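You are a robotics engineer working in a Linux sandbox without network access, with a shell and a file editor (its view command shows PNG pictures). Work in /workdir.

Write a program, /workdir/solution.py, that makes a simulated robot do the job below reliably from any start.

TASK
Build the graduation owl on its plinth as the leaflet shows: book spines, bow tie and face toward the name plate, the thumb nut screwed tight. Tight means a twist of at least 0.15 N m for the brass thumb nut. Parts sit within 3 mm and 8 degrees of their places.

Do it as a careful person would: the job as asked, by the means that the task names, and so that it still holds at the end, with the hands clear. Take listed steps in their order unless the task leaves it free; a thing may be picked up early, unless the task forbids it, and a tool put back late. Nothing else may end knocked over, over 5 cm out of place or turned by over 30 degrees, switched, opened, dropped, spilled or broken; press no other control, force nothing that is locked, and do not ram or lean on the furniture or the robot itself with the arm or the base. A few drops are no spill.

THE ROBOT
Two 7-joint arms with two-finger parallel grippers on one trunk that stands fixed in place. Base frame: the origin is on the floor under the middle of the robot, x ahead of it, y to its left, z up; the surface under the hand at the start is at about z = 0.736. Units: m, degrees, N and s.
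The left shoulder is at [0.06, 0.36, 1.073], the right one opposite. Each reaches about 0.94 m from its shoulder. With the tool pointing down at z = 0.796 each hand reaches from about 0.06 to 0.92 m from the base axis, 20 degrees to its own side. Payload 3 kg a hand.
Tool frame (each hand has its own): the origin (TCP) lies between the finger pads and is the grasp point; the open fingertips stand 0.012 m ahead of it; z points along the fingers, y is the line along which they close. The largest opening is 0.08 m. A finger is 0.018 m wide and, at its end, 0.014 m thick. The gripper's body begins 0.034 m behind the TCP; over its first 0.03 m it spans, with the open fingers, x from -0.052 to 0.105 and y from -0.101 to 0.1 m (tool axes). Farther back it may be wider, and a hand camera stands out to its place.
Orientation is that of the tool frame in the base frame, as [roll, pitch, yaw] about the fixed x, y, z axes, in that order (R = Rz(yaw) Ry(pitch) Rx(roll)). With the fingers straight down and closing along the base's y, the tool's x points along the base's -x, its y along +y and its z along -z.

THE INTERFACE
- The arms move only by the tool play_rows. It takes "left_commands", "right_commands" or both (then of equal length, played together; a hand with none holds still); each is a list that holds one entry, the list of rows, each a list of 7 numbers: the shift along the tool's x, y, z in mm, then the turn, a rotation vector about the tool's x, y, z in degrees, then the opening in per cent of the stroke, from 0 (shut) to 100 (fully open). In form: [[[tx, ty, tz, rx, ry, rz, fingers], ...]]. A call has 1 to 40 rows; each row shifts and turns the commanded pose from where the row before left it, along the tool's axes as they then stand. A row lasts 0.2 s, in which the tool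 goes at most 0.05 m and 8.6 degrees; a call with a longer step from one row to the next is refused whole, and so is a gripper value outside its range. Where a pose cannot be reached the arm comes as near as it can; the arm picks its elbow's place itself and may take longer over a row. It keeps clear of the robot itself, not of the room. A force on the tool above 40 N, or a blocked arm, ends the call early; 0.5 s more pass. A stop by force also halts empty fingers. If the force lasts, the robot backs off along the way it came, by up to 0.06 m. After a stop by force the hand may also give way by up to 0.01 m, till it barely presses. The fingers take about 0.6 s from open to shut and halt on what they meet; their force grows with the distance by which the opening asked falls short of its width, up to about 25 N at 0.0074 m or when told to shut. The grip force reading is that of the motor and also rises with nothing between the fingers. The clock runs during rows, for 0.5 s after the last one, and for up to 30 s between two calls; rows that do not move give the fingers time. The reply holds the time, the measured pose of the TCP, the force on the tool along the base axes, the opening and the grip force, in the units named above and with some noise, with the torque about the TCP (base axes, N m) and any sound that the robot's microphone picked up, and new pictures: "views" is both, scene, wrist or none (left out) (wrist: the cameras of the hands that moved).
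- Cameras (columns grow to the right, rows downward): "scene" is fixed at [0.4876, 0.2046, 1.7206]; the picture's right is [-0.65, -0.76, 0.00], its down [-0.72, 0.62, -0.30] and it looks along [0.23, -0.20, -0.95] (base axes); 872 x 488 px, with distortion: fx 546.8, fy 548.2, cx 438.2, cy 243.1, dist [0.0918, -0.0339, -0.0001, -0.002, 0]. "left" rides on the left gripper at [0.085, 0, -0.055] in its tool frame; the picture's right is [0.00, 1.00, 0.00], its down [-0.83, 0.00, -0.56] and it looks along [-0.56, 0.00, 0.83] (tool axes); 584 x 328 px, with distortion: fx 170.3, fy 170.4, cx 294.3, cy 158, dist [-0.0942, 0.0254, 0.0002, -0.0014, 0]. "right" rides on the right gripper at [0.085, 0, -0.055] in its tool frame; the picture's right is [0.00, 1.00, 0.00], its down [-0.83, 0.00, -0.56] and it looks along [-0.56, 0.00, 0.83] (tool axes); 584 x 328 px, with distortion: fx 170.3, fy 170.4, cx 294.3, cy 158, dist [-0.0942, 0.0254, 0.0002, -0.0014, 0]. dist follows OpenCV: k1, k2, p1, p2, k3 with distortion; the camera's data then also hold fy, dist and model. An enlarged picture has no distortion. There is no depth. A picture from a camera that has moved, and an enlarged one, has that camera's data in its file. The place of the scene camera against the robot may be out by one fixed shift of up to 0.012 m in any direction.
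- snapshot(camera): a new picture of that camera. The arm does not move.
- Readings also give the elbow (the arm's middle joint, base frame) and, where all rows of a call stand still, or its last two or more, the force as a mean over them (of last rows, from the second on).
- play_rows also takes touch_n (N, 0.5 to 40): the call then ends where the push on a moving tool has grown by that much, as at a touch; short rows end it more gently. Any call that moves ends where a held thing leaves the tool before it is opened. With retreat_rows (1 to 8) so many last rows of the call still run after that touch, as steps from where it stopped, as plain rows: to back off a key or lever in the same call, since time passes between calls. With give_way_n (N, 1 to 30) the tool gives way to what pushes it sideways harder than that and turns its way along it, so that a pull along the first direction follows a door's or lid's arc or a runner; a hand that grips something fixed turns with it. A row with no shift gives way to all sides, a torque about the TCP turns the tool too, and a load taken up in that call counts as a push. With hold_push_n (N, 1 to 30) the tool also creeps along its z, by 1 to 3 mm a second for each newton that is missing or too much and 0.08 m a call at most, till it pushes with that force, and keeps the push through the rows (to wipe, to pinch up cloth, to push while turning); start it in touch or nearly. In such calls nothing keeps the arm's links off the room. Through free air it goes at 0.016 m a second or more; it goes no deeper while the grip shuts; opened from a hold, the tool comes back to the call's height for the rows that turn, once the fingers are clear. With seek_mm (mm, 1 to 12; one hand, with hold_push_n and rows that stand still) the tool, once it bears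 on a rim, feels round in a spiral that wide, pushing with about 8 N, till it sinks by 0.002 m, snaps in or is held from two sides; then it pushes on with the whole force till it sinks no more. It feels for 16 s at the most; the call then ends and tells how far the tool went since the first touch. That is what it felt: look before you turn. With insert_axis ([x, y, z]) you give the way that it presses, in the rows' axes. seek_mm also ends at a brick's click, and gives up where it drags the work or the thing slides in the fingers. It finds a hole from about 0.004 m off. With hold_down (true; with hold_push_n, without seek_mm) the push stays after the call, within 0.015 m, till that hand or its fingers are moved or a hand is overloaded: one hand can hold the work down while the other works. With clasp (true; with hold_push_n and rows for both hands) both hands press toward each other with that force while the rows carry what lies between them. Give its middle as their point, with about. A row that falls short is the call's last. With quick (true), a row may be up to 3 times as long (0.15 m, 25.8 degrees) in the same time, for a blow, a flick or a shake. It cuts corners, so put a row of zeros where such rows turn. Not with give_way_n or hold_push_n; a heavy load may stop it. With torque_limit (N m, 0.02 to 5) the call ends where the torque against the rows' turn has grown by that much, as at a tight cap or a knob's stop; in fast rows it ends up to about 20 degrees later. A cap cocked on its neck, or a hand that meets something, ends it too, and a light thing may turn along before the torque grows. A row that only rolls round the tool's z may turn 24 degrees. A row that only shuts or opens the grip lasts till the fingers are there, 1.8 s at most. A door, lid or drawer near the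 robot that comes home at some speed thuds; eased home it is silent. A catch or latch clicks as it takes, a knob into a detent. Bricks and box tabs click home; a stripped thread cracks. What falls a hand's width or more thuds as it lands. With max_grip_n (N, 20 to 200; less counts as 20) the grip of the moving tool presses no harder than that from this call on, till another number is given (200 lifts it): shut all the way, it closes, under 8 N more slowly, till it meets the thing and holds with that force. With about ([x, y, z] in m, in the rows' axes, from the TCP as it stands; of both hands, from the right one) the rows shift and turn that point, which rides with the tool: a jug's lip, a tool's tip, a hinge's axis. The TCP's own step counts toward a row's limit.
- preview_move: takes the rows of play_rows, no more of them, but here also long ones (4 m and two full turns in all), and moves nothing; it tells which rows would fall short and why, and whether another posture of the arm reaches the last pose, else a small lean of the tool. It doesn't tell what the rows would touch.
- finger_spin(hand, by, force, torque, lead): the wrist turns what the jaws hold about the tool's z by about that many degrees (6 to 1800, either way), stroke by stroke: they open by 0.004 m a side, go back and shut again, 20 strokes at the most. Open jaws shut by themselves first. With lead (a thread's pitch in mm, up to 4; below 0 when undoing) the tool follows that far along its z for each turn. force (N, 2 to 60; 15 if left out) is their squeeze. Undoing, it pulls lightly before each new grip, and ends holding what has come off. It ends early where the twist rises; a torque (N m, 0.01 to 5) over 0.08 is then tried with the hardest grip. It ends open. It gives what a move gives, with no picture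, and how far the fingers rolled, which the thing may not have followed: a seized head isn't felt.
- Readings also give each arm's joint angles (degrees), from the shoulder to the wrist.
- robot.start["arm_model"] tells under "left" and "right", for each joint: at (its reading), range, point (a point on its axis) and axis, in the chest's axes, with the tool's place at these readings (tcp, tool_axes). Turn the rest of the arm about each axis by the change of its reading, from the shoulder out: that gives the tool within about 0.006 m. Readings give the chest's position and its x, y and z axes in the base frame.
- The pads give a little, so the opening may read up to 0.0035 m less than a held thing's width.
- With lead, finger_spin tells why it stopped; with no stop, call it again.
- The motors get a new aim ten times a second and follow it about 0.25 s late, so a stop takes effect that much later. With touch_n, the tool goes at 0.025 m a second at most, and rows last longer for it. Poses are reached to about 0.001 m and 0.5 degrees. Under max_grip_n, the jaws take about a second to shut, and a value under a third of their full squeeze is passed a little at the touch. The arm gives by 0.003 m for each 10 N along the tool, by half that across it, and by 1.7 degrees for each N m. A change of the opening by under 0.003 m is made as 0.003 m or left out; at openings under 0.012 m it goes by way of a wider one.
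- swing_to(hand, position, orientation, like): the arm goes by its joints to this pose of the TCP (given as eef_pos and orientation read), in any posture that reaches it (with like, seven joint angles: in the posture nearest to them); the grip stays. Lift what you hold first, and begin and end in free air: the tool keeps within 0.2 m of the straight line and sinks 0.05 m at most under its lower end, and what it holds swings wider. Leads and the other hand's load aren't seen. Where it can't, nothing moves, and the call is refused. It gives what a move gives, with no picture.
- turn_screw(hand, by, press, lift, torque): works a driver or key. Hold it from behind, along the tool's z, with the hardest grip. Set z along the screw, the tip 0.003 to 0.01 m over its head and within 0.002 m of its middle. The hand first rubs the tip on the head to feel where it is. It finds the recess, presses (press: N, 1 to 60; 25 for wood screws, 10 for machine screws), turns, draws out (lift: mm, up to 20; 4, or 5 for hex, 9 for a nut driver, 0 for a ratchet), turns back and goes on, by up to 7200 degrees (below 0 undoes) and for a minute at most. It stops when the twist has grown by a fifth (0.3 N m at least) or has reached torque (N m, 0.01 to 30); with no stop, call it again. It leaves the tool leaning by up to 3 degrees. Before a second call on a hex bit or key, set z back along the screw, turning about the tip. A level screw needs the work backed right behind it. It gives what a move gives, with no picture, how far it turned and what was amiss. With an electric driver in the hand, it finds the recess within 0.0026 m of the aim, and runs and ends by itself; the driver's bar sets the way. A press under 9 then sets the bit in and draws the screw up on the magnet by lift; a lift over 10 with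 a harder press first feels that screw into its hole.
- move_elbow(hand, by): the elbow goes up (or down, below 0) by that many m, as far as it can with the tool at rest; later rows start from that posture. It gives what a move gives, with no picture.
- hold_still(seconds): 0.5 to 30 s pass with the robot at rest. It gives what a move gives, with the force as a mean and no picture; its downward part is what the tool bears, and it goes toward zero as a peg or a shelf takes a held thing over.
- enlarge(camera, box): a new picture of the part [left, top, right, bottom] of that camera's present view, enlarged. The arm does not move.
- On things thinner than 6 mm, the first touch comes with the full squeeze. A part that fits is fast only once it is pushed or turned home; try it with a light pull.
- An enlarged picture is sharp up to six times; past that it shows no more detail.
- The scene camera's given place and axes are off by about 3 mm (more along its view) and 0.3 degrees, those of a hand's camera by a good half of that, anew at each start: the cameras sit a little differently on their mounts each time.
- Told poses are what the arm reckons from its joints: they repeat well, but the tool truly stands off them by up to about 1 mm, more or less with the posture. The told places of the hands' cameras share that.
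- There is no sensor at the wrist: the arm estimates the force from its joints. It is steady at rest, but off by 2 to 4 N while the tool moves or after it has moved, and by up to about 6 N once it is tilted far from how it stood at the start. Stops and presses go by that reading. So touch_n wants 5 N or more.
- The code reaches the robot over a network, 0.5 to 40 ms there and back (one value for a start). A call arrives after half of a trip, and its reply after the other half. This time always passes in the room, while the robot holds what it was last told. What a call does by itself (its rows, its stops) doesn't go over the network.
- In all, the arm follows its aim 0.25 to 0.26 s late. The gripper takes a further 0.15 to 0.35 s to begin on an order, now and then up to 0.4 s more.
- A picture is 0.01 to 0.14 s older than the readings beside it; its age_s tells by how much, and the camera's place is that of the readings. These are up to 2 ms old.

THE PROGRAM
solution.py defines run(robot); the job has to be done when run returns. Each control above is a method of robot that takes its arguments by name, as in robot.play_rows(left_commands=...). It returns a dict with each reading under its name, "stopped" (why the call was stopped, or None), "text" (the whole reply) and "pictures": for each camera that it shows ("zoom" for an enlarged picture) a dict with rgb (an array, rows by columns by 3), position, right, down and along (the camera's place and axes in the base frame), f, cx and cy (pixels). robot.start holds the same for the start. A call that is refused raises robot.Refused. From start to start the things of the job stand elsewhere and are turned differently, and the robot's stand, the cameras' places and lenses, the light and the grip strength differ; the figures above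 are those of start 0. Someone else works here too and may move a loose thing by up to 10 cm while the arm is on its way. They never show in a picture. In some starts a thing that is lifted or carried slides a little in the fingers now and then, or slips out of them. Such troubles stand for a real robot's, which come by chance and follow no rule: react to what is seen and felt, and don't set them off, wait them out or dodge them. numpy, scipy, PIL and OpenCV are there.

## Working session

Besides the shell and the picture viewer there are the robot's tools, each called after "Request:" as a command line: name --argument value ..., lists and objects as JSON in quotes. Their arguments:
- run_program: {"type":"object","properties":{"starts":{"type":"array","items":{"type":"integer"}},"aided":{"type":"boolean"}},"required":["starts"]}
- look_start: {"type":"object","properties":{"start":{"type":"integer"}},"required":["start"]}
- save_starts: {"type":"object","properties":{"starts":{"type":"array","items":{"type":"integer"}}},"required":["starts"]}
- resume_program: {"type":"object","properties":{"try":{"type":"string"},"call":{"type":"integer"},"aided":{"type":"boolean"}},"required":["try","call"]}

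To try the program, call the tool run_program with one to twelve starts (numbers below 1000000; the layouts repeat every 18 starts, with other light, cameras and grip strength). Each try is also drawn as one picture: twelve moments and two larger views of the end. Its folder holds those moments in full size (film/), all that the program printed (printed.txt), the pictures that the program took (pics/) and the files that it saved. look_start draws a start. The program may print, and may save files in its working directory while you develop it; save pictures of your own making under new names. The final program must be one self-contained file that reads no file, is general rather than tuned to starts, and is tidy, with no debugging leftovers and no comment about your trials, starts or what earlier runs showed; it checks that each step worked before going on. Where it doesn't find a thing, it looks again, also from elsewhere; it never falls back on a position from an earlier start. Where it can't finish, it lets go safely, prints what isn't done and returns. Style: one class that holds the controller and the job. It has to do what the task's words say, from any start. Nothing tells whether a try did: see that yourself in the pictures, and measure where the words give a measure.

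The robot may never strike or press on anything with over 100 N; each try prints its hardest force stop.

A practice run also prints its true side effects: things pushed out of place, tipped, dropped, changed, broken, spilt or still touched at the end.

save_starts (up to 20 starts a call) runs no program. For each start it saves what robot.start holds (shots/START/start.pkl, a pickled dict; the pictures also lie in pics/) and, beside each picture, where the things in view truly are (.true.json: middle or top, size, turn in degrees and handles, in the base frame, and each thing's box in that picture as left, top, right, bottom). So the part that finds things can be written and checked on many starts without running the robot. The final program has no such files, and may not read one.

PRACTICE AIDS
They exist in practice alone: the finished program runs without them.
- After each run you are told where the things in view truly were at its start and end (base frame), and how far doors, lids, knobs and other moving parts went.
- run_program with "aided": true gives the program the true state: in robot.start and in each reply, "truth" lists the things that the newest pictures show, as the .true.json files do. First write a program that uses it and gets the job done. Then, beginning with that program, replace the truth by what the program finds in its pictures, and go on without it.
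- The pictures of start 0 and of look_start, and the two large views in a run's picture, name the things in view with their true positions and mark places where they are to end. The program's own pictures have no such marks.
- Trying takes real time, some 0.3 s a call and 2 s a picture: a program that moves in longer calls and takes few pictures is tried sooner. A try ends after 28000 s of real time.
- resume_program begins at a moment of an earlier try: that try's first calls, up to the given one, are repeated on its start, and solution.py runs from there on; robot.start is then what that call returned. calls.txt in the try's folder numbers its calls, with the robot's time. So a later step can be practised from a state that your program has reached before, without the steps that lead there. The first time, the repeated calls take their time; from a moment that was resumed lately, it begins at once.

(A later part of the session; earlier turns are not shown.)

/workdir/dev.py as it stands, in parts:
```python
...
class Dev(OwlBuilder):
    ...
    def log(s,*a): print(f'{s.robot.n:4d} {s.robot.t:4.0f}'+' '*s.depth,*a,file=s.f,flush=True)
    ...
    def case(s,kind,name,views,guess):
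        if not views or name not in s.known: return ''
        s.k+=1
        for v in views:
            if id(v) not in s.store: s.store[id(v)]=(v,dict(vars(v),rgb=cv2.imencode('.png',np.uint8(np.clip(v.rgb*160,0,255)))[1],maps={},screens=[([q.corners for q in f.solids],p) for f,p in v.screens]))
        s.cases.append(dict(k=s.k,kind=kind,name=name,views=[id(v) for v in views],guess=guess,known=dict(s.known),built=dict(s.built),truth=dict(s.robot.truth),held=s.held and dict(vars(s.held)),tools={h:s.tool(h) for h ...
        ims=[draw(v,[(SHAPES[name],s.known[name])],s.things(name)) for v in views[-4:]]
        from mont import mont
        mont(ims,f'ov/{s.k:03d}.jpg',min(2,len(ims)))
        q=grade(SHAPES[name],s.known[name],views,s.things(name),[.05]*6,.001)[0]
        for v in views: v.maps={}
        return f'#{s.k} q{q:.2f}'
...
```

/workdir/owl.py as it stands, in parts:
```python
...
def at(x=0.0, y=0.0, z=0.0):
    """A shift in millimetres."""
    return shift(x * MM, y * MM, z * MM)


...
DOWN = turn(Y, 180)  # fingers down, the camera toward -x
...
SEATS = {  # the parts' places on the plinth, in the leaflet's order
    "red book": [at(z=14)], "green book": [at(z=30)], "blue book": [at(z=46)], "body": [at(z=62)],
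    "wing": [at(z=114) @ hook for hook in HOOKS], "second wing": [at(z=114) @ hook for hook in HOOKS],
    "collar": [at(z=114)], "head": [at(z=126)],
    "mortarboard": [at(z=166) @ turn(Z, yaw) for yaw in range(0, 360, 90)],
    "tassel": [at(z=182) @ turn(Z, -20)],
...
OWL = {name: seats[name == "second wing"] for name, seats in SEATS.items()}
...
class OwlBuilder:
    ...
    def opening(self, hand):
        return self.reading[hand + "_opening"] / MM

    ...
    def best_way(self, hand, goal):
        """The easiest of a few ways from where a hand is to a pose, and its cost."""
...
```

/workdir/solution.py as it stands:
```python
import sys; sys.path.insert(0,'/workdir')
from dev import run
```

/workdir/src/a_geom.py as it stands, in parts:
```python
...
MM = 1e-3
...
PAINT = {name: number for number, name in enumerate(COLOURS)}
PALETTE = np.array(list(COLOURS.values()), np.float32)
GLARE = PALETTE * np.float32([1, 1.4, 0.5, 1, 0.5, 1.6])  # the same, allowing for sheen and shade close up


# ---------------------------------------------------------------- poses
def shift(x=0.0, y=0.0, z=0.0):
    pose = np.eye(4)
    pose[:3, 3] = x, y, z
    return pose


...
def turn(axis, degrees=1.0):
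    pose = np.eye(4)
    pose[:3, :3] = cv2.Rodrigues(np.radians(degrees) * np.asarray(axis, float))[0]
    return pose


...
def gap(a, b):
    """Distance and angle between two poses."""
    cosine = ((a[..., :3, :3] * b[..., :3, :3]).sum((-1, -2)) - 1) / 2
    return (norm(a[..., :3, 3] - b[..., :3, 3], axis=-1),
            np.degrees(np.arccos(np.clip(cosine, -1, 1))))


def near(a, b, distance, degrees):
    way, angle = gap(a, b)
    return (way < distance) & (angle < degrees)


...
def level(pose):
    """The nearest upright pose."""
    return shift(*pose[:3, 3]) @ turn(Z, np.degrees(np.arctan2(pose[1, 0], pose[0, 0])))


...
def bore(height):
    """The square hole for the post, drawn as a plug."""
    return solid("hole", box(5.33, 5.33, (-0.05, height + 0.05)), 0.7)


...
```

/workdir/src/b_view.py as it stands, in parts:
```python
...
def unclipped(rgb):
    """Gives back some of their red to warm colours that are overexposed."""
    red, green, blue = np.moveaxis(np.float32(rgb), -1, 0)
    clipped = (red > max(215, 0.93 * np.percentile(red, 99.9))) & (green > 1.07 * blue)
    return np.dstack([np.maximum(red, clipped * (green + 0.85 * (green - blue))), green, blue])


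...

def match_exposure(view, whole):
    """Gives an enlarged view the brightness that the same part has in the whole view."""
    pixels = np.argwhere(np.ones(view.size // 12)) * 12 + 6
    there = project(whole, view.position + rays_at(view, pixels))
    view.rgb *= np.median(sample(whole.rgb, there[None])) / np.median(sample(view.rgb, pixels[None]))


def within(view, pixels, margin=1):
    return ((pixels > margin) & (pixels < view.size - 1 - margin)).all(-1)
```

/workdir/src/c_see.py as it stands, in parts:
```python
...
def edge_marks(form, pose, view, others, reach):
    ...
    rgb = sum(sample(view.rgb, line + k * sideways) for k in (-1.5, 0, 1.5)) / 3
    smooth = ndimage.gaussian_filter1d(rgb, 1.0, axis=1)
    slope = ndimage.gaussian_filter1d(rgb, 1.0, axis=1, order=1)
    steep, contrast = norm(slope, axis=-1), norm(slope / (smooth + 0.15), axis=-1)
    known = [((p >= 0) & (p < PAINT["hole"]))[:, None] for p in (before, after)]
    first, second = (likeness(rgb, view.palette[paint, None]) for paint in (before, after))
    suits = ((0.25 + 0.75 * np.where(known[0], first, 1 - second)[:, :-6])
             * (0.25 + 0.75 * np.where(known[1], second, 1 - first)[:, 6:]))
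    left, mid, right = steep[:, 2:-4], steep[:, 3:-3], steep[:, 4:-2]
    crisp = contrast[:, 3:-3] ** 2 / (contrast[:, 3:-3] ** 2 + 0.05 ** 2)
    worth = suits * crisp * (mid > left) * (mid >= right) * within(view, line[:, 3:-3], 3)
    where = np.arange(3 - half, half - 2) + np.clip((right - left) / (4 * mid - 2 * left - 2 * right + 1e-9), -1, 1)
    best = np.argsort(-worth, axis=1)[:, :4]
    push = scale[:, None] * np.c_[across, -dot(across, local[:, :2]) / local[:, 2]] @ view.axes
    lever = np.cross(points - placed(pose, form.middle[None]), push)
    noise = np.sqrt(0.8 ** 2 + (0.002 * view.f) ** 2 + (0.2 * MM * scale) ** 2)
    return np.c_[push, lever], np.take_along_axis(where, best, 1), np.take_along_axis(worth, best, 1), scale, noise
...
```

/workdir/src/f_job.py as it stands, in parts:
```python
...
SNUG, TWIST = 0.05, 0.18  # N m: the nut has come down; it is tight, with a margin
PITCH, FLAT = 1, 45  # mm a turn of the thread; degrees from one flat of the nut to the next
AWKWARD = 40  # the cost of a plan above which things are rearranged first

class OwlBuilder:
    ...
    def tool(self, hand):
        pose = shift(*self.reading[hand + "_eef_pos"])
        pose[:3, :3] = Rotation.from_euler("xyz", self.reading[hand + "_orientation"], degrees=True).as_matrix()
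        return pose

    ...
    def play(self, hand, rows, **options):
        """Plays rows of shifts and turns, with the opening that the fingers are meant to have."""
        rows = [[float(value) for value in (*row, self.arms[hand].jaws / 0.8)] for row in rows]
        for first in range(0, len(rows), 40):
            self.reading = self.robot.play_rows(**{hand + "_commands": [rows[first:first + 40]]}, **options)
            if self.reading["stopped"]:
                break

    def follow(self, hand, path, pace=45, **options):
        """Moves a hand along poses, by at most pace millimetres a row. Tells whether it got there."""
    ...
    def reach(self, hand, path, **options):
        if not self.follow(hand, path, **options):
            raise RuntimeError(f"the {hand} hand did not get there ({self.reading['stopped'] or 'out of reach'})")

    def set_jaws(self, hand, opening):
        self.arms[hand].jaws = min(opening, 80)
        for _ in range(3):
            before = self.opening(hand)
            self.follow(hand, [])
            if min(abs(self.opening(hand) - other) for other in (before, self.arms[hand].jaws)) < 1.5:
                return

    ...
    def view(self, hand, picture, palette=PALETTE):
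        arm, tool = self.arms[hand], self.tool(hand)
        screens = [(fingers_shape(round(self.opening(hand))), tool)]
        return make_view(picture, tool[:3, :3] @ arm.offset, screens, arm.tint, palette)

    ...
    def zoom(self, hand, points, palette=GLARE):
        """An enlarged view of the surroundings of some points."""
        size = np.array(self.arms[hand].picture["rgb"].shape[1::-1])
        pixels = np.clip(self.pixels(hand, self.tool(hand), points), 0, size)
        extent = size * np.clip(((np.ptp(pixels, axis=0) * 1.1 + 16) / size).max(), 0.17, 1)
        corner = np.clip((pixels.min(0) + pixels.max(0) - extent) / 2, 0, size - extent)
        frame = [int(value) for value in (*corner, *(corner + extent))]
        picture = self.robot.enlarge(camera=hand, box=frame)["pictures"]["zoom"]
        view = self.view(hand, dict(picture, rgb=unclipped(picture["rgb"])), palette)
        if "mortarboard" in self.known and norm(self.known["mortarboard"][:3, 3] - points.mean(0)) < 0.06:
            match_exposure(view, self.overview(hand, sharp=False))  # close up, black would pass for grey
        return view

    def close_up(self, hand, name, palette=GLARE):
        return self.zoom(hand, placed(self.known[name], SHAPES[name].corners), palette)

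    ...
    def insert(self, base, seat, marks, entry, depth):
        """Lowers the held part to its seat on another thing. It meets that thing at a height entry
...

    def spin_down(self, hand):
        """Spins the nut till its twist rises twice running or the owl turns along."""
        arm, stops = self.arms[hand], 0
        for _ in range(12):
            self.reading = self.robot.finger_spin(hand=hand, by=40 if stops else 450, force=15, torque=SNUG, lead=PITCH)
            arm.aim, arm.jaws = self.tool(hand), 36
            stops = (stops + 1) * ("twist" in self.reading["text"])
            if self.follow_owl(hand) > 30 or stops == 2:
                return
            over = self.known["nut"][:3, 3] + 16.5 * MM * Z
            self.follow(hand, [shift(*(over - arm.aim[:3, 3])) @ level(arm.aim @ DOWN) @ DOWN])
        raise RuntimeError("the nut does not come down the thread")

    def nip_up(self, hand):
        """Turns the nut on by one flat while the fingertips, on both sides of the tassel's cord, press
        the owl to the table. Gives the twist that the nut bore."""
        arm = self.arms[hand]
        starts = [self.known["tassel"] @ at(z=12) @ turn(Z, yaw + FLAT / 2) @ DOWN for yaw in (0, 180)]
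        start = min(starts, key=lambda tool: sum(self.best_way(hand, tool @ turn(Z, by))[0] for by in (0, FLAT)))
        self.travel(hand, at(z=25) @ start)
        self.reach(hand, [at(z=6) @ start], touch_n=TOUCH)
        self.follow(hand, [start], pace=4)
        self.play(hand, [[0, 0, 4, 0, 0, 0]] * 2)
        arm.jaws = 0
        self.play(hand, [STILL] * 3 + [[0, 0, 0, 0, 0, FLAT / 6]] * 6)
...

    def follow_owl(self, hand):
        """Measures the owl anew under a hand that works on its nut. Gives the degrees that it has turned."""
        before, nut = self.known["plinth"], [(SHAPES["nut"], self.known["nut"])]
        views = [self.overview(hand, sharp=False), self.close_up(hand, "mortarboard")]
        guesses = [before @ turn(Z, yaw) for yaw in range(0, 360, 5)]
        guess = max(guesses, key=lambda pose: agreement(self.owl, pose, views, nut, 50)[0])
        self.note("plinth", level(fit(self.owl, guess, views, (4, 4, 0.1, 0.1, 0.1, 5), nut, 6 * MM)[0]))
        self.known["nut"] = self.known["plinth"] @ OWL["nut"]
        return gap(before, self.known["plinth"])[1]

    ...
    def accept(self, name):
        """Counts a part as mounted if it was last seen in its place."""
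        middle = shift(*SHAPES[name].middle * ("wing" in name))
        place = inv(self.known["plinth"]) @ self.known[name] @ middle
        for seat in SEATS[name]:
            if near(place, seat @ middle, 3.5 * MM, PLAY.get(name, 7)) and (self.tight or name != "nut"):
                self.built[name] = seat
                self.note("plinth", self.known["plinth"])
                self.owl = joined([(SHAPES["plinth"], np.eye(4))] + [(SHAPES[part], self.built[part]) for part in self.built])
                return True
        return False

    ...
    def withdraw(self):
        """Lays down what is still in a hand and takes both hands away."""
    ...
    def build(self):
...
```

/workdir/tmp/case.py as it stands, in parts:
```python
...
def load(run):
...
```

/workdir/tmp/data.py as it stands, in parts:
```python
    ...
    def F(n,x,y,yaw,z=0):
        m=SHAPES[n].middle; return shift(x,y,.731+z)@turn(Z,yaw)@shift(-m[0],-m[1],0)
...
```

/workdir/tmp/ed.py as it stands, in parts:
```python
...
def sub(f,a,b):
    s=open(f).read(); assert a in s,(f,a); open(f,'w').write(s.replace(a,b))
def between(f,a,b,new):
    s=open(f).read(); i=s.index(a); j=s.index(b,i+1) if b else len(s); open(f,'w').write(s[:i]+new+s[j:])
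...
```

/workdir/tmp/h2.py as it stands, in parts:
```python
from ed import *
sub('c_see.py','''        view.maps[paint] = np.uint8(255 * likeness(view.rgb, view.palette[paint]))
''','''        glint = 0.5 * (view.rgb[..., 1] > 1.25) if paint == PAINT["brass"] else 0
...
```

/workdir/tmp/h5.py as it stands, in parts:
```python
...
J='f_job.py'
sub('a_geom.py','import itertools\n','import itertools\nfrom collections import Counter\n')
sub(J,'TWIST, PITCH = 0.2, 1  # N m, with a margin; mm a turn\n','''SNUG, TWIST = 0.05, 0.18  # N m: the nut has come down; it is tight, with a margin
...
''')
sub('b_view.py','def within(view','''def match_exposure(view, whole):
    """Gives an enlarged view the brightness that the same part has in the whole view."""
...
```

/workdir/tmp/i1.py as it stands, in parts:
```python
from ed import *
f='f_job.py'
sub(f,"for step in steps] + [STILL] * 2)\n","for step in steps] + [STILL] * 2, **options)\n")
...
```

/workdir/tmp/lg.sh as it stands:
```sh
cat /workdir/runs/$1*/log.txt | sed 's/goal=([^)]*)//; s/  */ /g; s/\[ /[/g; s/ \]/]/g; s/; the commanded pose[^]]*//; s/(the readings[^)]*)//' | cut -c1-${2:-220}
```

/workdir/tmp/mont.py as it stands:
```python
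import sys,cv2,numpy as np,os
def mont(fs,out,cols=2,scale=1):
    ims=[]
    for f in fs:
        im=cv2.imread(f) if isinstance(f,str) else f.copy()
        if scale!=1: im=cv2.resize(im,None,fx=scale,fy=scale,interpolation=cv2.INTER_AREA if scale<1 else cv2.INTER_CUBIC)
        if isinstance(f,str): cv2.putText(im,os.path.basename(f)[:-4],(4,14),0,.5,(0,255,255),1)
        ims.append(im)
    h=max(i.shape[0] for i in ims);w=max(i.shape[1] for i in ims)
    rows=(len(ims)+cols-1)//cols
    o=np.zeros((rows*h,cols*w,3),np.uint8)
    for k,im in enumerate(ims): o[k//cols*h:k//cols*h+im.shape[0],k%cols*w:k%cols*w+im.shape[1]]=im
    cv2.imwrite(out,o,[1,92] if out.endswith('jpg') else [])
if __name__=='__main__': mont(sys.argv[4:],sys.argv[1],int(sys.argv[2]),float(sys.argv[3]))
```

View /workdir/tmp/o.jpg

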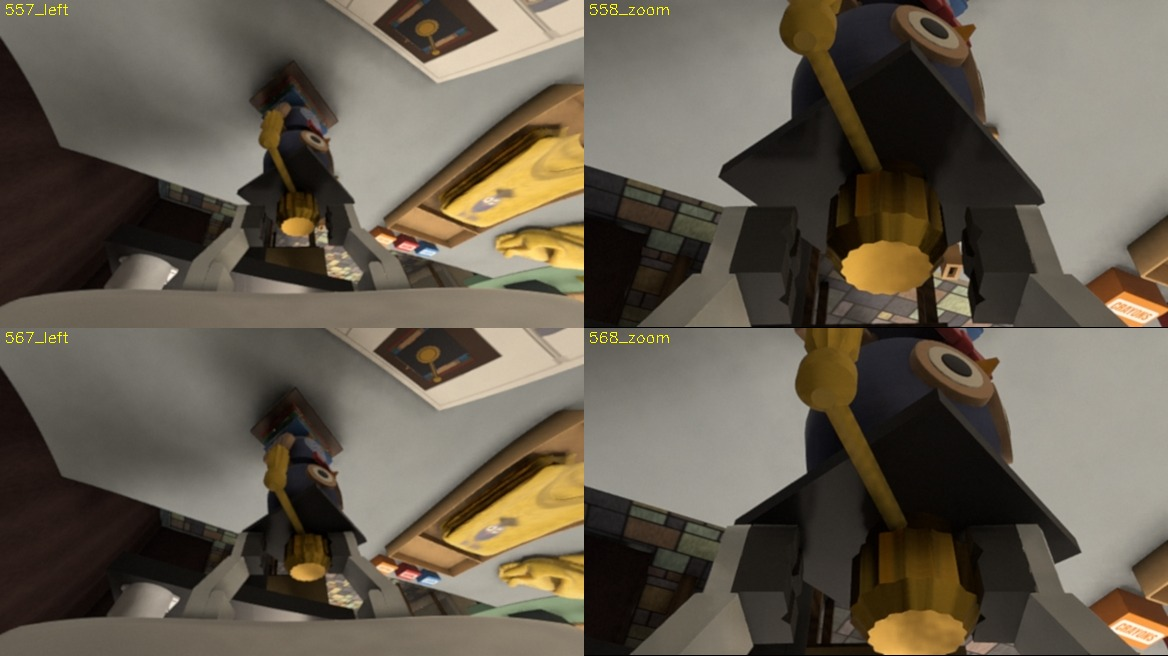

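```bash
cd /workdir/runs && for r in 021 022 023 024; do echo "=== $r"; cat ${r}_start0/solution.py | head -40; tail -12 ${r}_start0/printed.txt | cut -c1-200; done
```

```text
=== 021
import sys; sys.path.insert(0,'/workdir')
import dev
from dev import *
def job(d):
    h='left';R=d.robot;arm=d.arms[h];arm.aim=d.tool(h);arm.jaws=0
    def rep(tag):
        F=d.reading[h+'_ft_force'];a=d.follow_owl(h);T=R.truth;p=d.known['plinth']@OWL['nut']
        d.log(tag,fmt(d.tool(h)),'nut',fmt(p),[(n,T[n][0]['centre'],T[n][0]['yaw']) for n in('plinth','nut') if n in T],'rel',(T['nut'][0]['yaw']-T['plinth'][0]['yaw']+180)%360-180)
        d.follow(h,[shift(*(p[:2,3]-d.tool(h)[:2,3]))@d.tool(h)])
    def spin(**k):
        d.reading=R.finger_spin(hand=h,**k);arm.aim,arm.jaws=d.tool(h),d.opening(h)
    for k in range(8):
        spin(by=450,force=15,torque=.06,lead=1);s=d.reading['stopped'] or 'twist' in d.reading['text'];rep('spin')
        if s: break
    def press(mm,back=30):
        d.set_jaws(h,36);d.follow(h,[d.tool(h)@turn(Z,-back)]);d.set_jaws(h,0);f=d.reading[h+'_ft_force'];d.follow(h,[at(z=-mm)@d.tool(h)]);d.log('press',mm,f,d.reading[h+'_ft_force'])
    z0=d.tool(h)[2,3]
    def up(): d.set_jaws(h,36);d.follow(h,[shift(z=z0-d.tool(h)[2,3])@d.tool(h)])
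    for k in range(2):
        press(2,60*(k==0));spin(by=60,force=25,torque=.2,lead=1);up();rep('pressed spin')
    for mm in(1.5,1.5,2.5,2.5,4,4,6,6):
        press(mm,20);d.follow(h,[arm.aim@turn(Z,20)]);d.log(d.reading[h+'_ft_force'],d.reading[h+'_wrist_torque']);up();rep('nip')
def run(robot): dev.run(robot,job,'/workdir/runs/019_start0/state759.pkl')
=== 022
import sys; sys.path.insert(0,'/workdir')
import dev
from dev import *
def job(d):
    h='left';R=d.robot;arm=d.arms[h];arm.aim=d.tool(h);arm.jaws=36
    def rep(tag):
        R.snapshot(camera=h);T=R.truth;c=T['nut'][0]['centre']
        d.log(tag,fmt(d.tool(h)),[(T[n][0]['centre'],T[n][0]['yaw']) for n in('plinth','nut') if n in T],'rel',(T['nut'][0]['yaw']-T['plinth'][0]['yaw'])%360)
        d.follow(h,[shift(*(np.r_[c[:2],.9380]-d.tool(h)[:3,3]))@d.tool(h)])
    def spin(**k):
        d.reading=R.finger_spin(hand=h,**k);arm.aim,arm.jaws=d.tool(h),d.opening(h)
    def press(mm,back=30):
        d.set_jaws(h,36);d.follow(h,[d.tool(h)@turn(Z,-back)]);d.set_jaws(h,0);d.follow(h,[at(z=-mm)@d.tool(h)])
    rep('start')
    for t in(.03,.05,.07,.09,.11,.13,.15,.17):
        spin(by=40,force=15,torque=t,lead=1);rep(f'free {t}')
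    print(d.reading['text'])
    for t in(.11,.13,.15,.17,.2,.25):
        press(2.5,40);spin(by=40,force=30,torque=t,lead=1);rep(f'pressed {t}')
def run(robot): dev.run(robot,job,'/workdir/runs/019_start0/state759.pkl')
right_eef_pos: [0.4093, -0.3802, 1.0392]
right_orientation: [179.8, 0.0, 179.8]
right_ft_force: [0.4, 0.6, -3.0]
right_mean force: [0.34, 0.52, -2.93]
right_wrist_torque: [-0.18, -0.12, 0.04]
right_opening: 0.032
right_gripper_force: 0.1
right_joint angles: [-22.8, -35.5, 19.0, 155.7, 13.0, 59.0, -13.8]
right_elbow: [-0.0401, -0.2888, 1.3762]
left joints allow a turn about the tool's z of: [100.0, -270.0]
chest position: [-0.0001, -0.0001, 1.0731]
chest axes: [[1.0, 0.0, 0.0], [0.0, 1.0, 0.0], [0.0, 0.0, 1.0]]
=== 023
import sys; sys.path.insert(0,'/workdir')
import dev
from dev import *
def job(d):
    h='left';R=d.robot;arm=d.arms[h];arm.aim=d.tool(h);arm.jaws=36
    def P(rows,**k):
        d.reading=R.r.play_rows(left_commands=[rows],**k);return d.reading
    S=lambda g,n=2:[[0,0,0,0,0,0,g]]*n
    def rep(tag):
        F=d.reading.get(h+'_mean force');g=d.reading[h+'_gripper_force'];R.snapshot(camera=h);T=R.truth
        d.log(tag,fmt(d.tool(h)),F,g,round(d.opening(h),1),[T[n][0]['yaw'] for n in('plinth','tassel')],'rel',(T['nut'][0]['yaw']-T['plinth'][0]['yaw'])%360)
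    def goto(z,yaw=None):
        T=R.truth;c=T['nut'][0]['centre'];t=d.tool(h);y=np.degrees(np.arctan2(t[1,0],t[0,0]));w=T['tassel'][0]['yaw']+20
        w=y+(w-y+90)%180-90
        for _ in range(2):
            arm.aim=d.tool(h);d.follow(h,[shift(c[0],c[1],.9375)@turn(Z,w+180)@DOWN]*(_==0)+[shift(c[0],c[1],z)@turn(Z,w+180)@DOWN])
    rep('start');goto(.943);P(S(0,5));rep('grip')
    for k in range(14):
        r=P([[0,0,1,0,0,0,0]]+S(0,3));d.log(k+1,r[h+'_eef_pos'][2],r[h+'_mean force'][2],r['stopped'])
        if r[h+'_eef_pos'][2]<.9385 or r['stopped']: break
    P([[0,0,-(k+1),0,0,0,0]]+S(45,4))
    for mm in(2,2,3.5,3.5,3.5,5,5,5,7,7):
        goto(.9302);P([[0,0,mm+.7,0,0,0,36]]+S(36)+S(0,5));F=d.reading[h+'_mean force'][2]
        P([[0,0,0,0,0,5,0]]*6+S(0));rep(f'{mm} F{F}');P([[0,0,-mm-.7,0,0,0,0]]+S(45,4))
def run(robot): dev.run(robot,job,'/workdir/runs/019_start0/state759.pkl')
=== 024
import sys; sys.path.insert(0,'/workdir')
import dev
from dev import *
def job(d):
    h='left';R=d.robot;arm=d.arms[h];arm.aim=d.tool(h);arm.jaws=36
    def P(rows,**k):
        d.reading=R.r.play_rows(left_commands=[rows],**k);return d.reading
    S=lambda g,n=2:[[0,0,0,0,0,0,g]]*n
    def rep(tag):
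        F=d.reading.get(h+'_mean force');g=d.reading[h+'_gripper_force'];R.snapshot(camera=h);T=R.truth
        d.log(tag,fmt(d.tool(h)),F,g,round(d.opening(h),1),[T[n][0]['yaw'] for n in('plinth','tassel')],'rel',(T['nut'][0]['yaw']-T['plinth'][0]['yaw'])%360)
    def goto(z,yaw=None):
        T=R.truth;c=T['nut'][0]['centre'];t=d.tool(h);y=np.degrees(np.arctan2(t[1,0],t[0,0]));w=T['tassel'][0]['yaw']+20
        w=y+(w-y+90)%180-90
        for _ in range(2):
            arm.aim=d.tool(h);d.follow(h,[shift(c[0],c[1],.9375)@turn(Z,w+180)@DOWN]*(_==0)+[shift(c[0],c[1],z)@turn(Z,w+180)@DOWN])
    rep('start');goto(.9302);P([[0,0,0,0,0,-2.5,34]]+S(34))
    mz=lambda r:r[h+'_wrist_torque'][2]
    for g in(36,36,0,0,0,0,0,0,0,0):
        r0=P([[0,0,5,0,0,0,36]]+S(36)+S(g,3));r=P([[0,0,0,0,0,7.5,g]]*6+S(g));op=r[h+'_opening']
        o=P(S(42,4));rep(f"{g} F{r[h+'_mean force'][2]} op{op} M {mz(r0)} {mz(r)} {mz(o)} dM {mz(r)-mz(o):.2f} {[l for l in r['text'].split(chr(10)) if 'sound' in l or 'crack' in l]}")
        P([[0,0,-7,0,0,0,42]]+S(42)+[[0,0,0,0,0,-22.5,42]]*2+[[0,0,2,0,0,0,42]]+S(42))
    P([[0,0,-40,0,0,0,42]]+S(42))
def run(robot): dev.run(robot,job,'/workdir/runs/019_start0/state759.pkl')
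  File "solution.py", line 24, in run
    def run(robot): dev.run(robot,job,'/workdir/runs/019_start0/state759.pkl')
                    ~~~~~~~^^^^^^^^^^^^^^^^^^^^^^^^^^^^^^^^^^^^^^^^^^^^^^^^^^^
  File "/workdir/dev.py", line 103, in run
    try: getattr(d,job)() if isinstance(job,str) else job(d)
                                                      ~~~^^^
  File "solution.py", line 21, in job
    o=P(S(42,4));rep(f"{g} F{r[h+'_mean force'][2]} op{op} M {mz(r0)} {mz(r)} {mz(o)} dM {mz(r)-mz(o):.2f} {[l for l in r['text'].split(chr(10)) if 'sound' in l or 'crack' in l]}")
                             ~^^^^^^^^^^^^^^^^^
KeyError: 'left_mean force'
```

```bash
cd /workdir/runs && head -18 023_start0/log.txt | cut -c1-150
```

```text
   1 1249 start (594.2,35.1,935.1 y104.4 t179.1) None 0.1 36.4 [-14.0, -29.0] rel 216.0
   4 1252 grip (593.0,36.5,942.8 y171.0 t179.7) [-1.82, 0.17, 3.23] 25.1 23.2 [-14.0, -29.0] rel 216.0
   4 1252 1 0.9428 5.54 None
   4 1252 2 0.9428 7.97 None
   4 1252 3 0.9427 9.71 None
   4 1252 4 0.9427 11.51 None
   4 1252 5 0.9427 13.39 None
   4 1252 6 0.9419 13.54 None
   4 1252 7 0.9419 14.95 None
   4 1252 8 0.9419 16.21 None
   4 1252 9 0.9419 18.06 None
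   4 1252 10 0.9419 19.96 None
   4 1252 11 0.9419 21.79 None
   4 1252 12 0.9418 23.66 None
   4 1252 13 0.9419 25.56 None
   4 1252 14 0.9419 27.43 None
   7 1277 2 F9.22 (593.4,36.8,929.9 y141.1 t179.6) [0.24, 1.11, 6.96] 25.4 23.8 [-12.0, -30.0] rel 181.0
  10 1286 2 F7.76 (596.2,35.5,930.1 y140.0 t179.9) [-1.34, 1.36, 7.79] 25.1 25.0 [-12.0, -31.0] rel 151.0
```

```bash
cd /workdir/tmp && cat > i2.py <<'EOF'
from ed import *
f='f_job.py'
between('b_view.py','def match_exposure','def within','')
between(f,'''        view = self.view(hand, dict(picture, rgb=unclipped''','''    def close_up''','''        return self.view(hand, dict(picture, rgb=unclipped(picture["rgb"])), palette)

''')
sub('a_geom.py','''allowing for sheen and shade close up
''','''allowing for sheen and shade close up
GLARE[PAINT["black"], 5] = 9  # a sheen on black may be as bright as the table in the hand's shadow
''')
sub('c_see.py','''    left, mid, right = steep''','''    darkening = slope[:, 3:-3].sum(-1) < 0
    for paint, like, darker in ((before, first[:, :-6], ~darkening), (after, second[:, 6:], darkening)):
        suits = np.maximum(suits, (paint == PAINT["black"])[:, None] * like * darker)
    left, mid, right = steep''')
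between(f,"    def spin_down(","    def follow_owl(",'''    def spin_down(self, hand):
        """Spins the nut till its twist rises twice running or the owl turns along."""
        arm, stops = self.arms[hand], 0
        for _ in range(12):
            self.reading = self.robot.finger_spin(hand=hand, by=40 if stops else 450, force=15, torque=SNUG, lead=PITCH)
            arm.aim, arm.jaws = self.tool(hand), 36
            stops = (stops + 1) * ("twist" in self.reading["text"])
            if self.follow_owl(hand) > 30 or stops == 2:
                return
        raise RuntimeError("the nut does not come down the thread")

    def nip_up(self, hand):
        """Turns the nut on by one flat while pressing the owl to the table by it. Gives the twist that it bore."""
        if self.reading[hand + "_joint angles"][6] < self.arms[hand].model["range"][6][0] + 3 * FLAT:
            self.reach(hand, [self.arms[hand].aim @ turn(Z, -FLAT)])
        self.set_jaws(hand, 0)
        self.play(hand, [[0, 0, PRESS / 2, 0, 0, 0]] * 2 + [[0, 0, 0, 0, 0, FLAT / 6]] * 6)
        loaded = self.reading[hand + "_wrist_torque"][2]
        self.play(hand, [[0, 0, -PRESS / 2, 0, 0, 0]] * 2)
        self.set_jaws(hand, 36)
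        self.arms[hand].aim = self.tool(hand)
        return loaded - self.reading[hand + "_wrist_torque"][2]

''')
sub(f,'''"""Measures the owl anew under a hand that works on its nut. Gives the degrees that it has turned."""''','''"""Measures the owl anew and centres the open fingers on its nut. Gives the degrees that it has turned."""''')
sub(f,'''        return gap(before, self.known["plinth"])[1]''','''        over, tool = self.known["nut"][:3, 3] + 15 * MM * Z, self.arms[hand].aim
        self.follow(hand, [shift(*(over - tool[:3, 3])) @ level(tool @ DOWN) @ DOWN])
        return gap(before, self.known["plinth"])[1]''')
sub(f,'''AWKWARD =''','''PRESS = 8  # mm by which the hand is sent too low, to press with about 16 N
AWKWARD =''')
sub(f,'for seat in SEATS[name]:\n            if near(place','for seat in self.seats[name]:\n            if near(place')
build()
import re
s=open('/workdir/dev.py').read()
s=s.replace("if id(v) not in s.store: s.store[id(v)]=(v,dict(","if not hasattr(v,'key'): v.key=len(s.store);s.store[v.key]=(0,dict(").replace("views=[id(v) for v in views]","views=[v.key for v in views]").replace("cv2.imencode('.png'","cv2.imencode('.jpg'")
open('/workdir/dev.py','w').write(s)
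EOF
python i2.py; cd /workdir/tmp; export OMP_NUM_THREADS=1; python - <<'EOF'
import pickle
st=pickle.load(open('/workdir/shots/0/start.pkl','rb'))
for h in('left','right'): m=st['arm_model'][h];print(m['range'],m['axis'][6],m['tool_axes'][2])
EOF
for k in measure grasp; do python reg.py $k mortar 019_start0 019_start11 026_start5 026_start7 026_start8; done; ls ../runs/026_start5/state*
cat > /workdir/solution.py <<'EOF'
import sys; sys.path.insert(0,'/workdir')
import dev,glob
from dev import *
def job(d):
    h='left';arm=d.arms[h];arm.aim=d.tool(h);arm.jaws=36;d.known['nut']=d.known['plinth']@OWL['nut']
    d.follow_owl(h)
    for k in range(8): d.nip_up(h);d.follow_owl(h)
    d.withdraw()
def run(robot): dev.run(robot,job,sorted(glob.glob('/workdir/runs/026_start5/state4*.pkl'))[-1])
EOF
```

```text
[[-164.0, 164.0], [-99.0, 99.0], [-164.0, 164.0], [6.0, 174.0], [-164.0, 164.0], [-33.0, 179.0], [-209.0, 119.0]] [-0.0004, 0.0, 1.0] [0.0004, 0.0, -1.0]
[[-164.0, 164.0], [-99.0, 99.0], [-164.0, 164.0], [6.0, 174.0], [-164.0, 164.0], [-33.0, 179.0], [-209.0, 119.0]] [0.0, -0.0007, -1.0] [0.0, -0.0007, -1.0]
019_start0 126:1.23 127:1.17/1.12 146:1.02 147:1.05/1.11 153:1.27
019_start11 79:1.31 80:1.26/1.26 86:1.68
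026_start5 88:1.39 89:1.33/1.36 95:1.62
026_start7 88:1.04 90:0.98 92:0.99 94:0.96 96:0.98 98:1.00 100:1.00
026_start8 85:0.81 87:0.83 89:0.84 91:0.81 93:0.78 95:0.82 97:0.81
019_start0 128:1.21 130:1.11 131:0.87 133:1.03 134:0.87 136:0.86 137:0.93 139:0.91 140:0.91 143:0.96 144:0.91 148:1.28 150:1.22 151:1.18 152:1.30
019_start11 81:1.32 83:1.55 84:1.57 85:1.32
026_start5 90:1.43 92:1.64 93:1.63 94:1.75
026_start7
026_start8
../runs/026_start5/state0.pkl
../runs/026_start5/state103.pkl
../runs/026_start5/state153.pkl
../runs/026_start5/state179.pkl
../runs/026_start5/state205.pkl
../runs/026_start5/state221.pkl
../runs/026_start5/state245.pkl
../runs/026_start5/state270.pkl
../runs/026_start5/state314.pkl
../runs/026_start5/state356.pkl
../runs/026_start5/state390.pkl
../runs/026_start5/state436.pkl
../runs/026_start5/state57.pkl
```

Request:
resume_program --try "026_start5" --call 499 --aided true

```text
start 5: the program ran to its end; ended at 1096 s after 72 calls; force stops 0; side effects: none; picture: runs/027_start5/film.png
truly, at the start (base frame, m): owl plinth middle [0.829, 0.19, 0.834], turned 121.0 degrees; red wooden book middle [0.621, 0.284, 0.744], turned 83.0 degrees; green wooden book middle [0.886, 0.49, 0.744], turned 16.0 degrees; blue wooden book middle [0.743, 0.407, 0.744], turned 140.0 degrees; owl body middle [0.618, 0.509, 0.762], turned -3.0 degrees; owl wing middle [0.561, -0.127, 0.759], turned 67.0 degrees; owl wing middle [0.618, 0.339, 0.759], turned 51.0 degrees; bow tie collar middle [0.744, -0.093, 0.742], turned 45.0 degrees; owl head middle [0.859, 0.024, 0.756], turned -175.0 degrees; mortarboard middle [0.595, 0.173, 0.744], turned -135.0 degrees; gold tassel middle [0.667, 0.054, 0.772], turned -69.0 degrees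; brass thumb nut middle [0.682, -0.076, 0.743], turned 174.0 degrees; wing stand middle [0.634, 0.042, 0.765], turned -69.0 degrees; crayon box middle [0.6, -0.199, 0.749], turned -91.0 degrees; raisin box middle [0.603, -0.294, 0.749], turned -88.0 degrees
truly, at the end (base frame, m): owl plinth middle [0.741, 0.185, 0.834], turned 41.0 degrees; red wooden book middle [0.741, 0.185, 0.758], turned 41.0 degrees; green wooden book middle [0.74, 0.185, 0.774], turned 41.0 degrees; blue wooden book middle [0.74, 0.185, 0.79], turned 42.0 degrees; owl body middle [0.741, 0.184, 0.824], turned 41.0 degrees; owl wing middle [0.722, 0.168, 0.829], turned -139.0 degrees; owl wing middle [0.76, 0.201, 0.829], turned 41.0 degrees; bow tie collar middle [0.746, 0.179, 0.856], turned 41.0 degrees; owl head middle [0.743, 0.182, 0.882], turned 40.0 degrees; mortarboard middle [0.741, 0.184, 0.91], turned -140.0 degrees; gold tassel middle [0.76, 0.191, 0.908], turned 21.0 degrees; brass thumb nut middle [0.741, 0.185, 0.931], turned 84.0 degrees; sticker box middle [0.607, -0.389, 0.749], turned -85.0 degrees; raisin box middle [0.603, -0.294, 0.749], turned -88.0 degrees; crayon box middle [0.6, -0.199, 0.749], turned -91.0 degrees
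```

```bash
cd /workdir; sh tmp/lg.sh 027_start5 200
```

```text
 3 993 follow_owl left -> 8.53 5s col-1 hea-1 mor-1 tas-20 nut80 h97 err[-0.2 -0.1 -0.2 y-1 T0] (783.4,170.5,938.8 y81.2 t179.7)
 9 1002 follow FAILED left (783.3,170.8,938.2 y81.4 t179.6) aim [3.8, 44.9, 15.6, 72.7, -12.0, 63.6, -78.2] [-0.8, 1.0, 0.4]
 9 1002 nip_up left -> 0.44 20s
 12 1005 follow_owl left -> 0.06 5s col0 hea0 mor0 tas-20 nut39 h97 err[0.5 0.7 -0.2 y-0 T0] (784.2,171.0,938.1 y81.4 t179.8)
 18 1015 follow FAILED left (783.5,170.8,938.1 y81.3 t179.9) aim [4.0, 45.3, 15.7, 71.9, -12.3, 64.4, -78.2] [-3.1, 1.1, 1.2]
 18 1015 nip_up left -> 0.03 25s
 21 1019 follow_owl left -> 2.40 12s col0 hea-1 mor-1 tas-20 nut36 h97 err[6.8 -3.2 -1.2 y1 T1] (779.2,172.6,938.1 y81.3 t180.0)
 25 1026 !! play_rows ['stopped in row 8 (left hand): the held thing left the tool] 
 27 1029 follow FAILED left (779.5,168.7,943.1 y81.4 t179.8) aim [3.6, 44.1, 16.1, 73.4, -12.1, 64.0, -77.9] [-1.8, -0.6, 2.3]
 27 1029 nip_up left -> -0.14 24s
 30 1032 follow_owl left -> 25.73 11s col0 hea0 mor-1 tas-20 nut37 h97 err[18.7 -16.0 -6.2 y35 T6] (779.1,174.1,937.8 y81.4 t179.8)
 35 1040 follow FAILED left (778.9,174.5,937.2 y81.5 t179.8) aim [3.2, 44.0, 16.0, 74.5, -12.5, 63.0, -77.9] [0.7, 1.1, 1.2]
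 35 1040 nip_up left -> 0.10 27s
 38 1044 follow_owl left -> 11.60 10s col0 hea-1 mor-1 tas-20 nut40 h97 err[30.4 -14.9 -5.2 y54 T7] (775.2,172.8,937.8 y81.4 t179.7)
 43 1053 follow FAILED left (774.7,172.4,939.1 y81.6 t180.0) aim [3.1, 43.2, 16.3, 75.7, -12.5, 62.9, -77.5] [-0.4, 0.2, 2.3]
 43 1053 nip_up left -> -0.03 21s
 46 1056 follow_owl left -> 4.37 11s col0 hea-1 mor-1 tas-20 nut41 h97 err[31.8 -16.5 -4.2 y55 T6] (772.0,175.2,937.5 y81.6 t180.0)
 51 1064 follow FAILED left (772.8,174.8,938.0 y81.4 t180.0) aim [2.7, 42.8, 16.5, 76.5, -12.6, 62.5, -77.7] [0.6, 3.3, 0.9]
 51 1064 nip_up left -> -0.06 21s
 54 1068 follow_owl left -> 6.08 10s col-1 hea-1 mor-1 tas-20 nut41 h96 err[31.1 -15.2 -5.2 y60 T7] (770.7,175.9,938.3 y81.4 t180.0)
 59 1075 follow FAILED left (771.0,176.3,940.0 y81.2 t179.8) aim [2.4, 42.1, 16.7, 77.5, -12.7, 62.0, -77.9] [1.3, 1.2, 2.0]
 59 1075 nip_up left -> -0.01 17s
 62 1079 follow_owl left -> 4.55 11s col0 hea0 mor0 tas-20 nut43 h97 err[37.0 -13.5 -4.2 y62 T4] (771.7,175.0,937.4 y81.1 t179.7)
 67 1086 follow FAILED left (771.6,175.1,938.5 y81.5 t179.9) aim [2.4, 42.4, 16.8, 77.1, -12.8, 62.2, -77.5] [1.3, 1.9, 2.7]
 67 1086 nip_up left -> 0.10 12s
 70 1090 follow_owl left -> 0.33 9s col0 hea-1 mor-1 tas-20 nut43 h97 err[37.9 -11.2 -4.2 y63 T3] (772.2,174.4,938.4 y81.5 t180.0)
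 70 1090 RECOVER
 72 1096 END real 255 built 10
```

```bash
cd /workdir/runs/027_start5 && ls pics/*zoom.png | head -4 | xargs python ../../tmp/mont.py ../../tmp/o.jpg 2 1; tail -75 calls.txt | head -34 | tr '\n' ';'
```

```text
497 988.5 s snapshot;498 988.7 s enlarge;499 989.0 s snapshot;500 989.0 s snapshot;501 989.1 s enlarge;502 992.9 s play_rows;503 995.0 s play_rows;504 996.3 s play_rows;505 997.2 s play_rows;506 999.3 s play_rows;507 1000.2 s play_rows;508 1001.5 s play_rows;509 1001.5 s snapshot;510 1001.6 s enlarge;511 1005.2 s play_rows;512 1007.3 s play_rows;513 1008.6 s play_rows;514 1009.5 s play_rows;515 1011.6 s play_rows;516 1013.3 s play_rows;517 1015.4 s play_rows;518 1015.4 s snapshot;519 1015.5 s enlarge;520 1019.2 s play_rows;521 1021.3 s play_rows;522 1022.6 s play_rows;523 1023.5 s play_rows;524 1026.3 s play_rows;525 1027.2 s play_rows;526 1028.7 s play_rows;527 1028.7 s snapshot;528 1028.8 s enlarge;529 1032.2 s play_rows;530 1034.3 s play_rows;
```

View /workdir/tmp/o.jpg

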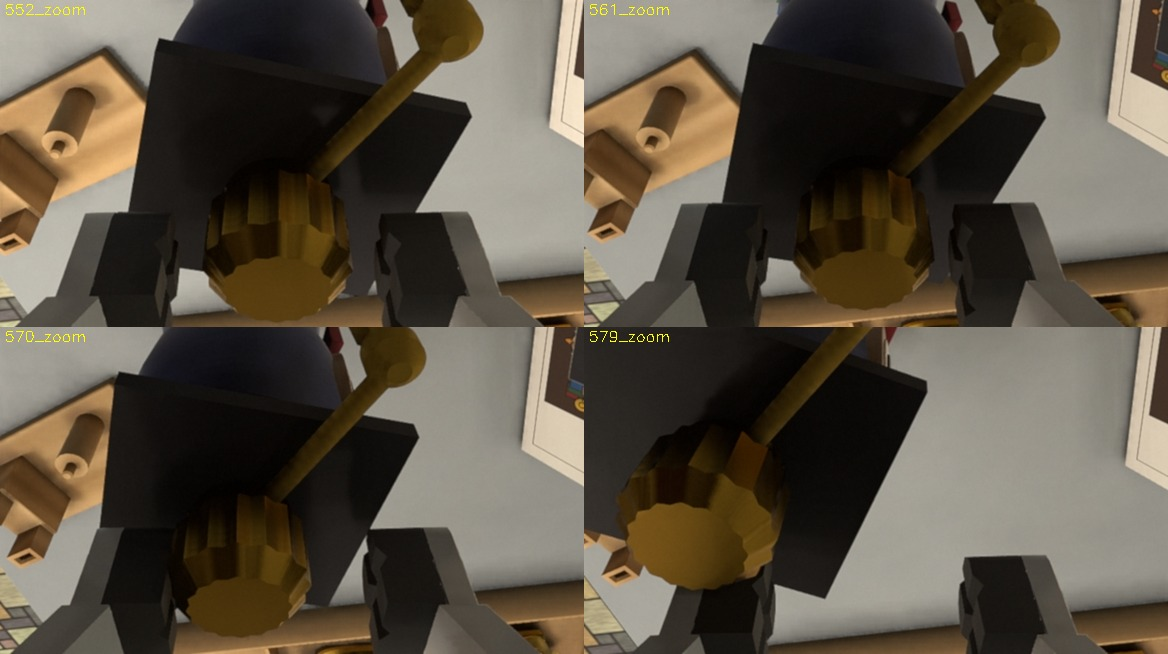

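```bash
cat > /workdir/solution.py <<'EOF'
import sys; sys.path.insert(0,'/workdir')
import dev,glob
from dev import *
def nip(s,hand,z,press,sign=1):
    arm = s.arms[hand];Z0=lambda:round((s.tool(hand)[2,3]-s.known['tassel'][2,3])*1e3,1);M=lambda:s.reading[hand + "_wrist_torque"][2];F=lambda:s.reading[hand + "_ft_force"]
    starts = [s.known["tassel"] @ at(z=z) @ turn(Z, yaw + sign*FLAT / 2) @ DOWN for yaw in (0, 180)]
    start = min(starts, key=lambda tool: sum(s.best_way(hand, tool @ turn(Z, by))[0] for by in (0, sign*FLAT)))
    s.reach(hand, [at(z=8) @ start]);s.reach(hand, [start],pace=4)
    s.set_jaws(hand,0);a=(Z0(),round(s.opening(hand),1),M())
    s.play(hand, [[0, 0, press / 2, 0, 0, 0]] * 2 + [[0, 0, 0, 0, 0, sign*FLAT / 6]] * 6)
    b=(Z0(),round(s.opening(hand),1),M(),F())
    s.play(hand, [[0, 0, -press / 2, 0, 0, 0]] * 2)
    s.set_jaws(hand,36);s.log(z,press,sign,a,b,'tw %.2f'%(b[2]-M()))
    arm.aim=s.tool(hand)
def job(d):
    h='left';arm=d.arms[h];arm.aim=d.tool(h);arm.jaws=36;d.known['nut']=d.known['plinth']@OWL['nut']
    d.follow_owl(h)
    for k in range(8): nip(d,h,15,7);d.follow_owl(h)
    for k in range(4): nip(d,h,15,7,-1);d.follow_owl(h)
    for k in range(6): nip(d,h,15,5);d.follow_owl(h)
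    d.withdraw()
def run(robot): dev.run(robot,job,sorted(glob.glob('/workdir/runs/026_start5/state4*.pkl'))[-1])
EOF
```

```text
(no output)
```

Request:
resume_program --try "026_start5" --call 499 --aided true

```text
start 5: the program ran to its end; ended at 1263 s after 185 calls; force stops 0; side effects: none; picture: runs/028_start5/film.png
truly, at the start (base frame, m): owl plinth middle [0.829, 0.19, 0.834], turned 121.0 degrees; red wooden book middle [0.621, 0.284, 0.744], turned 83.0 degrees; green wooden book middle [0.886, 0.49, 0.744], turned 16.0 degrees; blue wooden book middle [0.743, 0.407, 0.744], turned 140.0 degrees; owl body middle [0.618, 0.509, 0.762], turned -3.0 degrees; owl wing middle [0.561, -0.127, 0.759], turned 67.0 degrees; owl wing middle [0.618, 0.339, 0.759], turned 51.0 degrees; bow tie collar middle [0.744, -0.093, 0.742], turned 45.0 degrees; owl head middle [0.859, 0.024, 0.756], turned -175.0 degrees; mortarboard middle [0.595, 0.173, 0.744], turned -135.0 degrees; gold tassel middle [0.667, 0.054, 0.772], turned -69.0 degrees; brass thumb nut middle [0.682, -0.076, 0.743], turned 174.0 degrees; wing stand middle [0.634, 0.042, 0.765], turned -69.0 degrees; crayon box middle [0.6, -0.199, 0.749], turned -91.0 degrees; raisin box middle [0.603, -0.294, 0.749], turned -88.0 degrees
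truly, at the end (base frame, m): owl plinth middle [0.804, 0.174, 0.834], turned 6.0 degrees; red wooden book middle [0.804, 0.174, 0.758], turned 6.0 degrees; green wooden book middle [0.804, 0.175, 0.774], turned 6.0 degrees; blue wooden book middle [0.803, 0.174, 0.79], turned 7.0 degrees; owl body middle [0.804, 0.174, 0.824], turned 6.0 degrees; owl wing middle [0.779, 0.171, 0.829], turned -174.0 degrees; owl wing middle [0.828, 0.177, 0.829], turned 6.0 degrees; bow tie collar middle [0.805, 0.167, 0.856], turned 6.0 degrees; owl head middle [0.804, 0.171, 0.882], turned 5.0 degrees; mortarboard middle [0.803, 0.174, 0.91], turned -175.0 degrees; gold tassel middle [0.824, 0.169, 0.908], turned -14.0 degrees; brass thumb nut middle [0.804, 0.174, 0.931], turned 38.0 degrees; sticker box middle [0.607, -0.389, 0.749], turned -85.0 degrees; raisin box middle [0.603, -0.294, 0.749], turned -88.0 degrees; crayon box middle [0.6, -0.199, 0.749], turned -91.0 degrees
```

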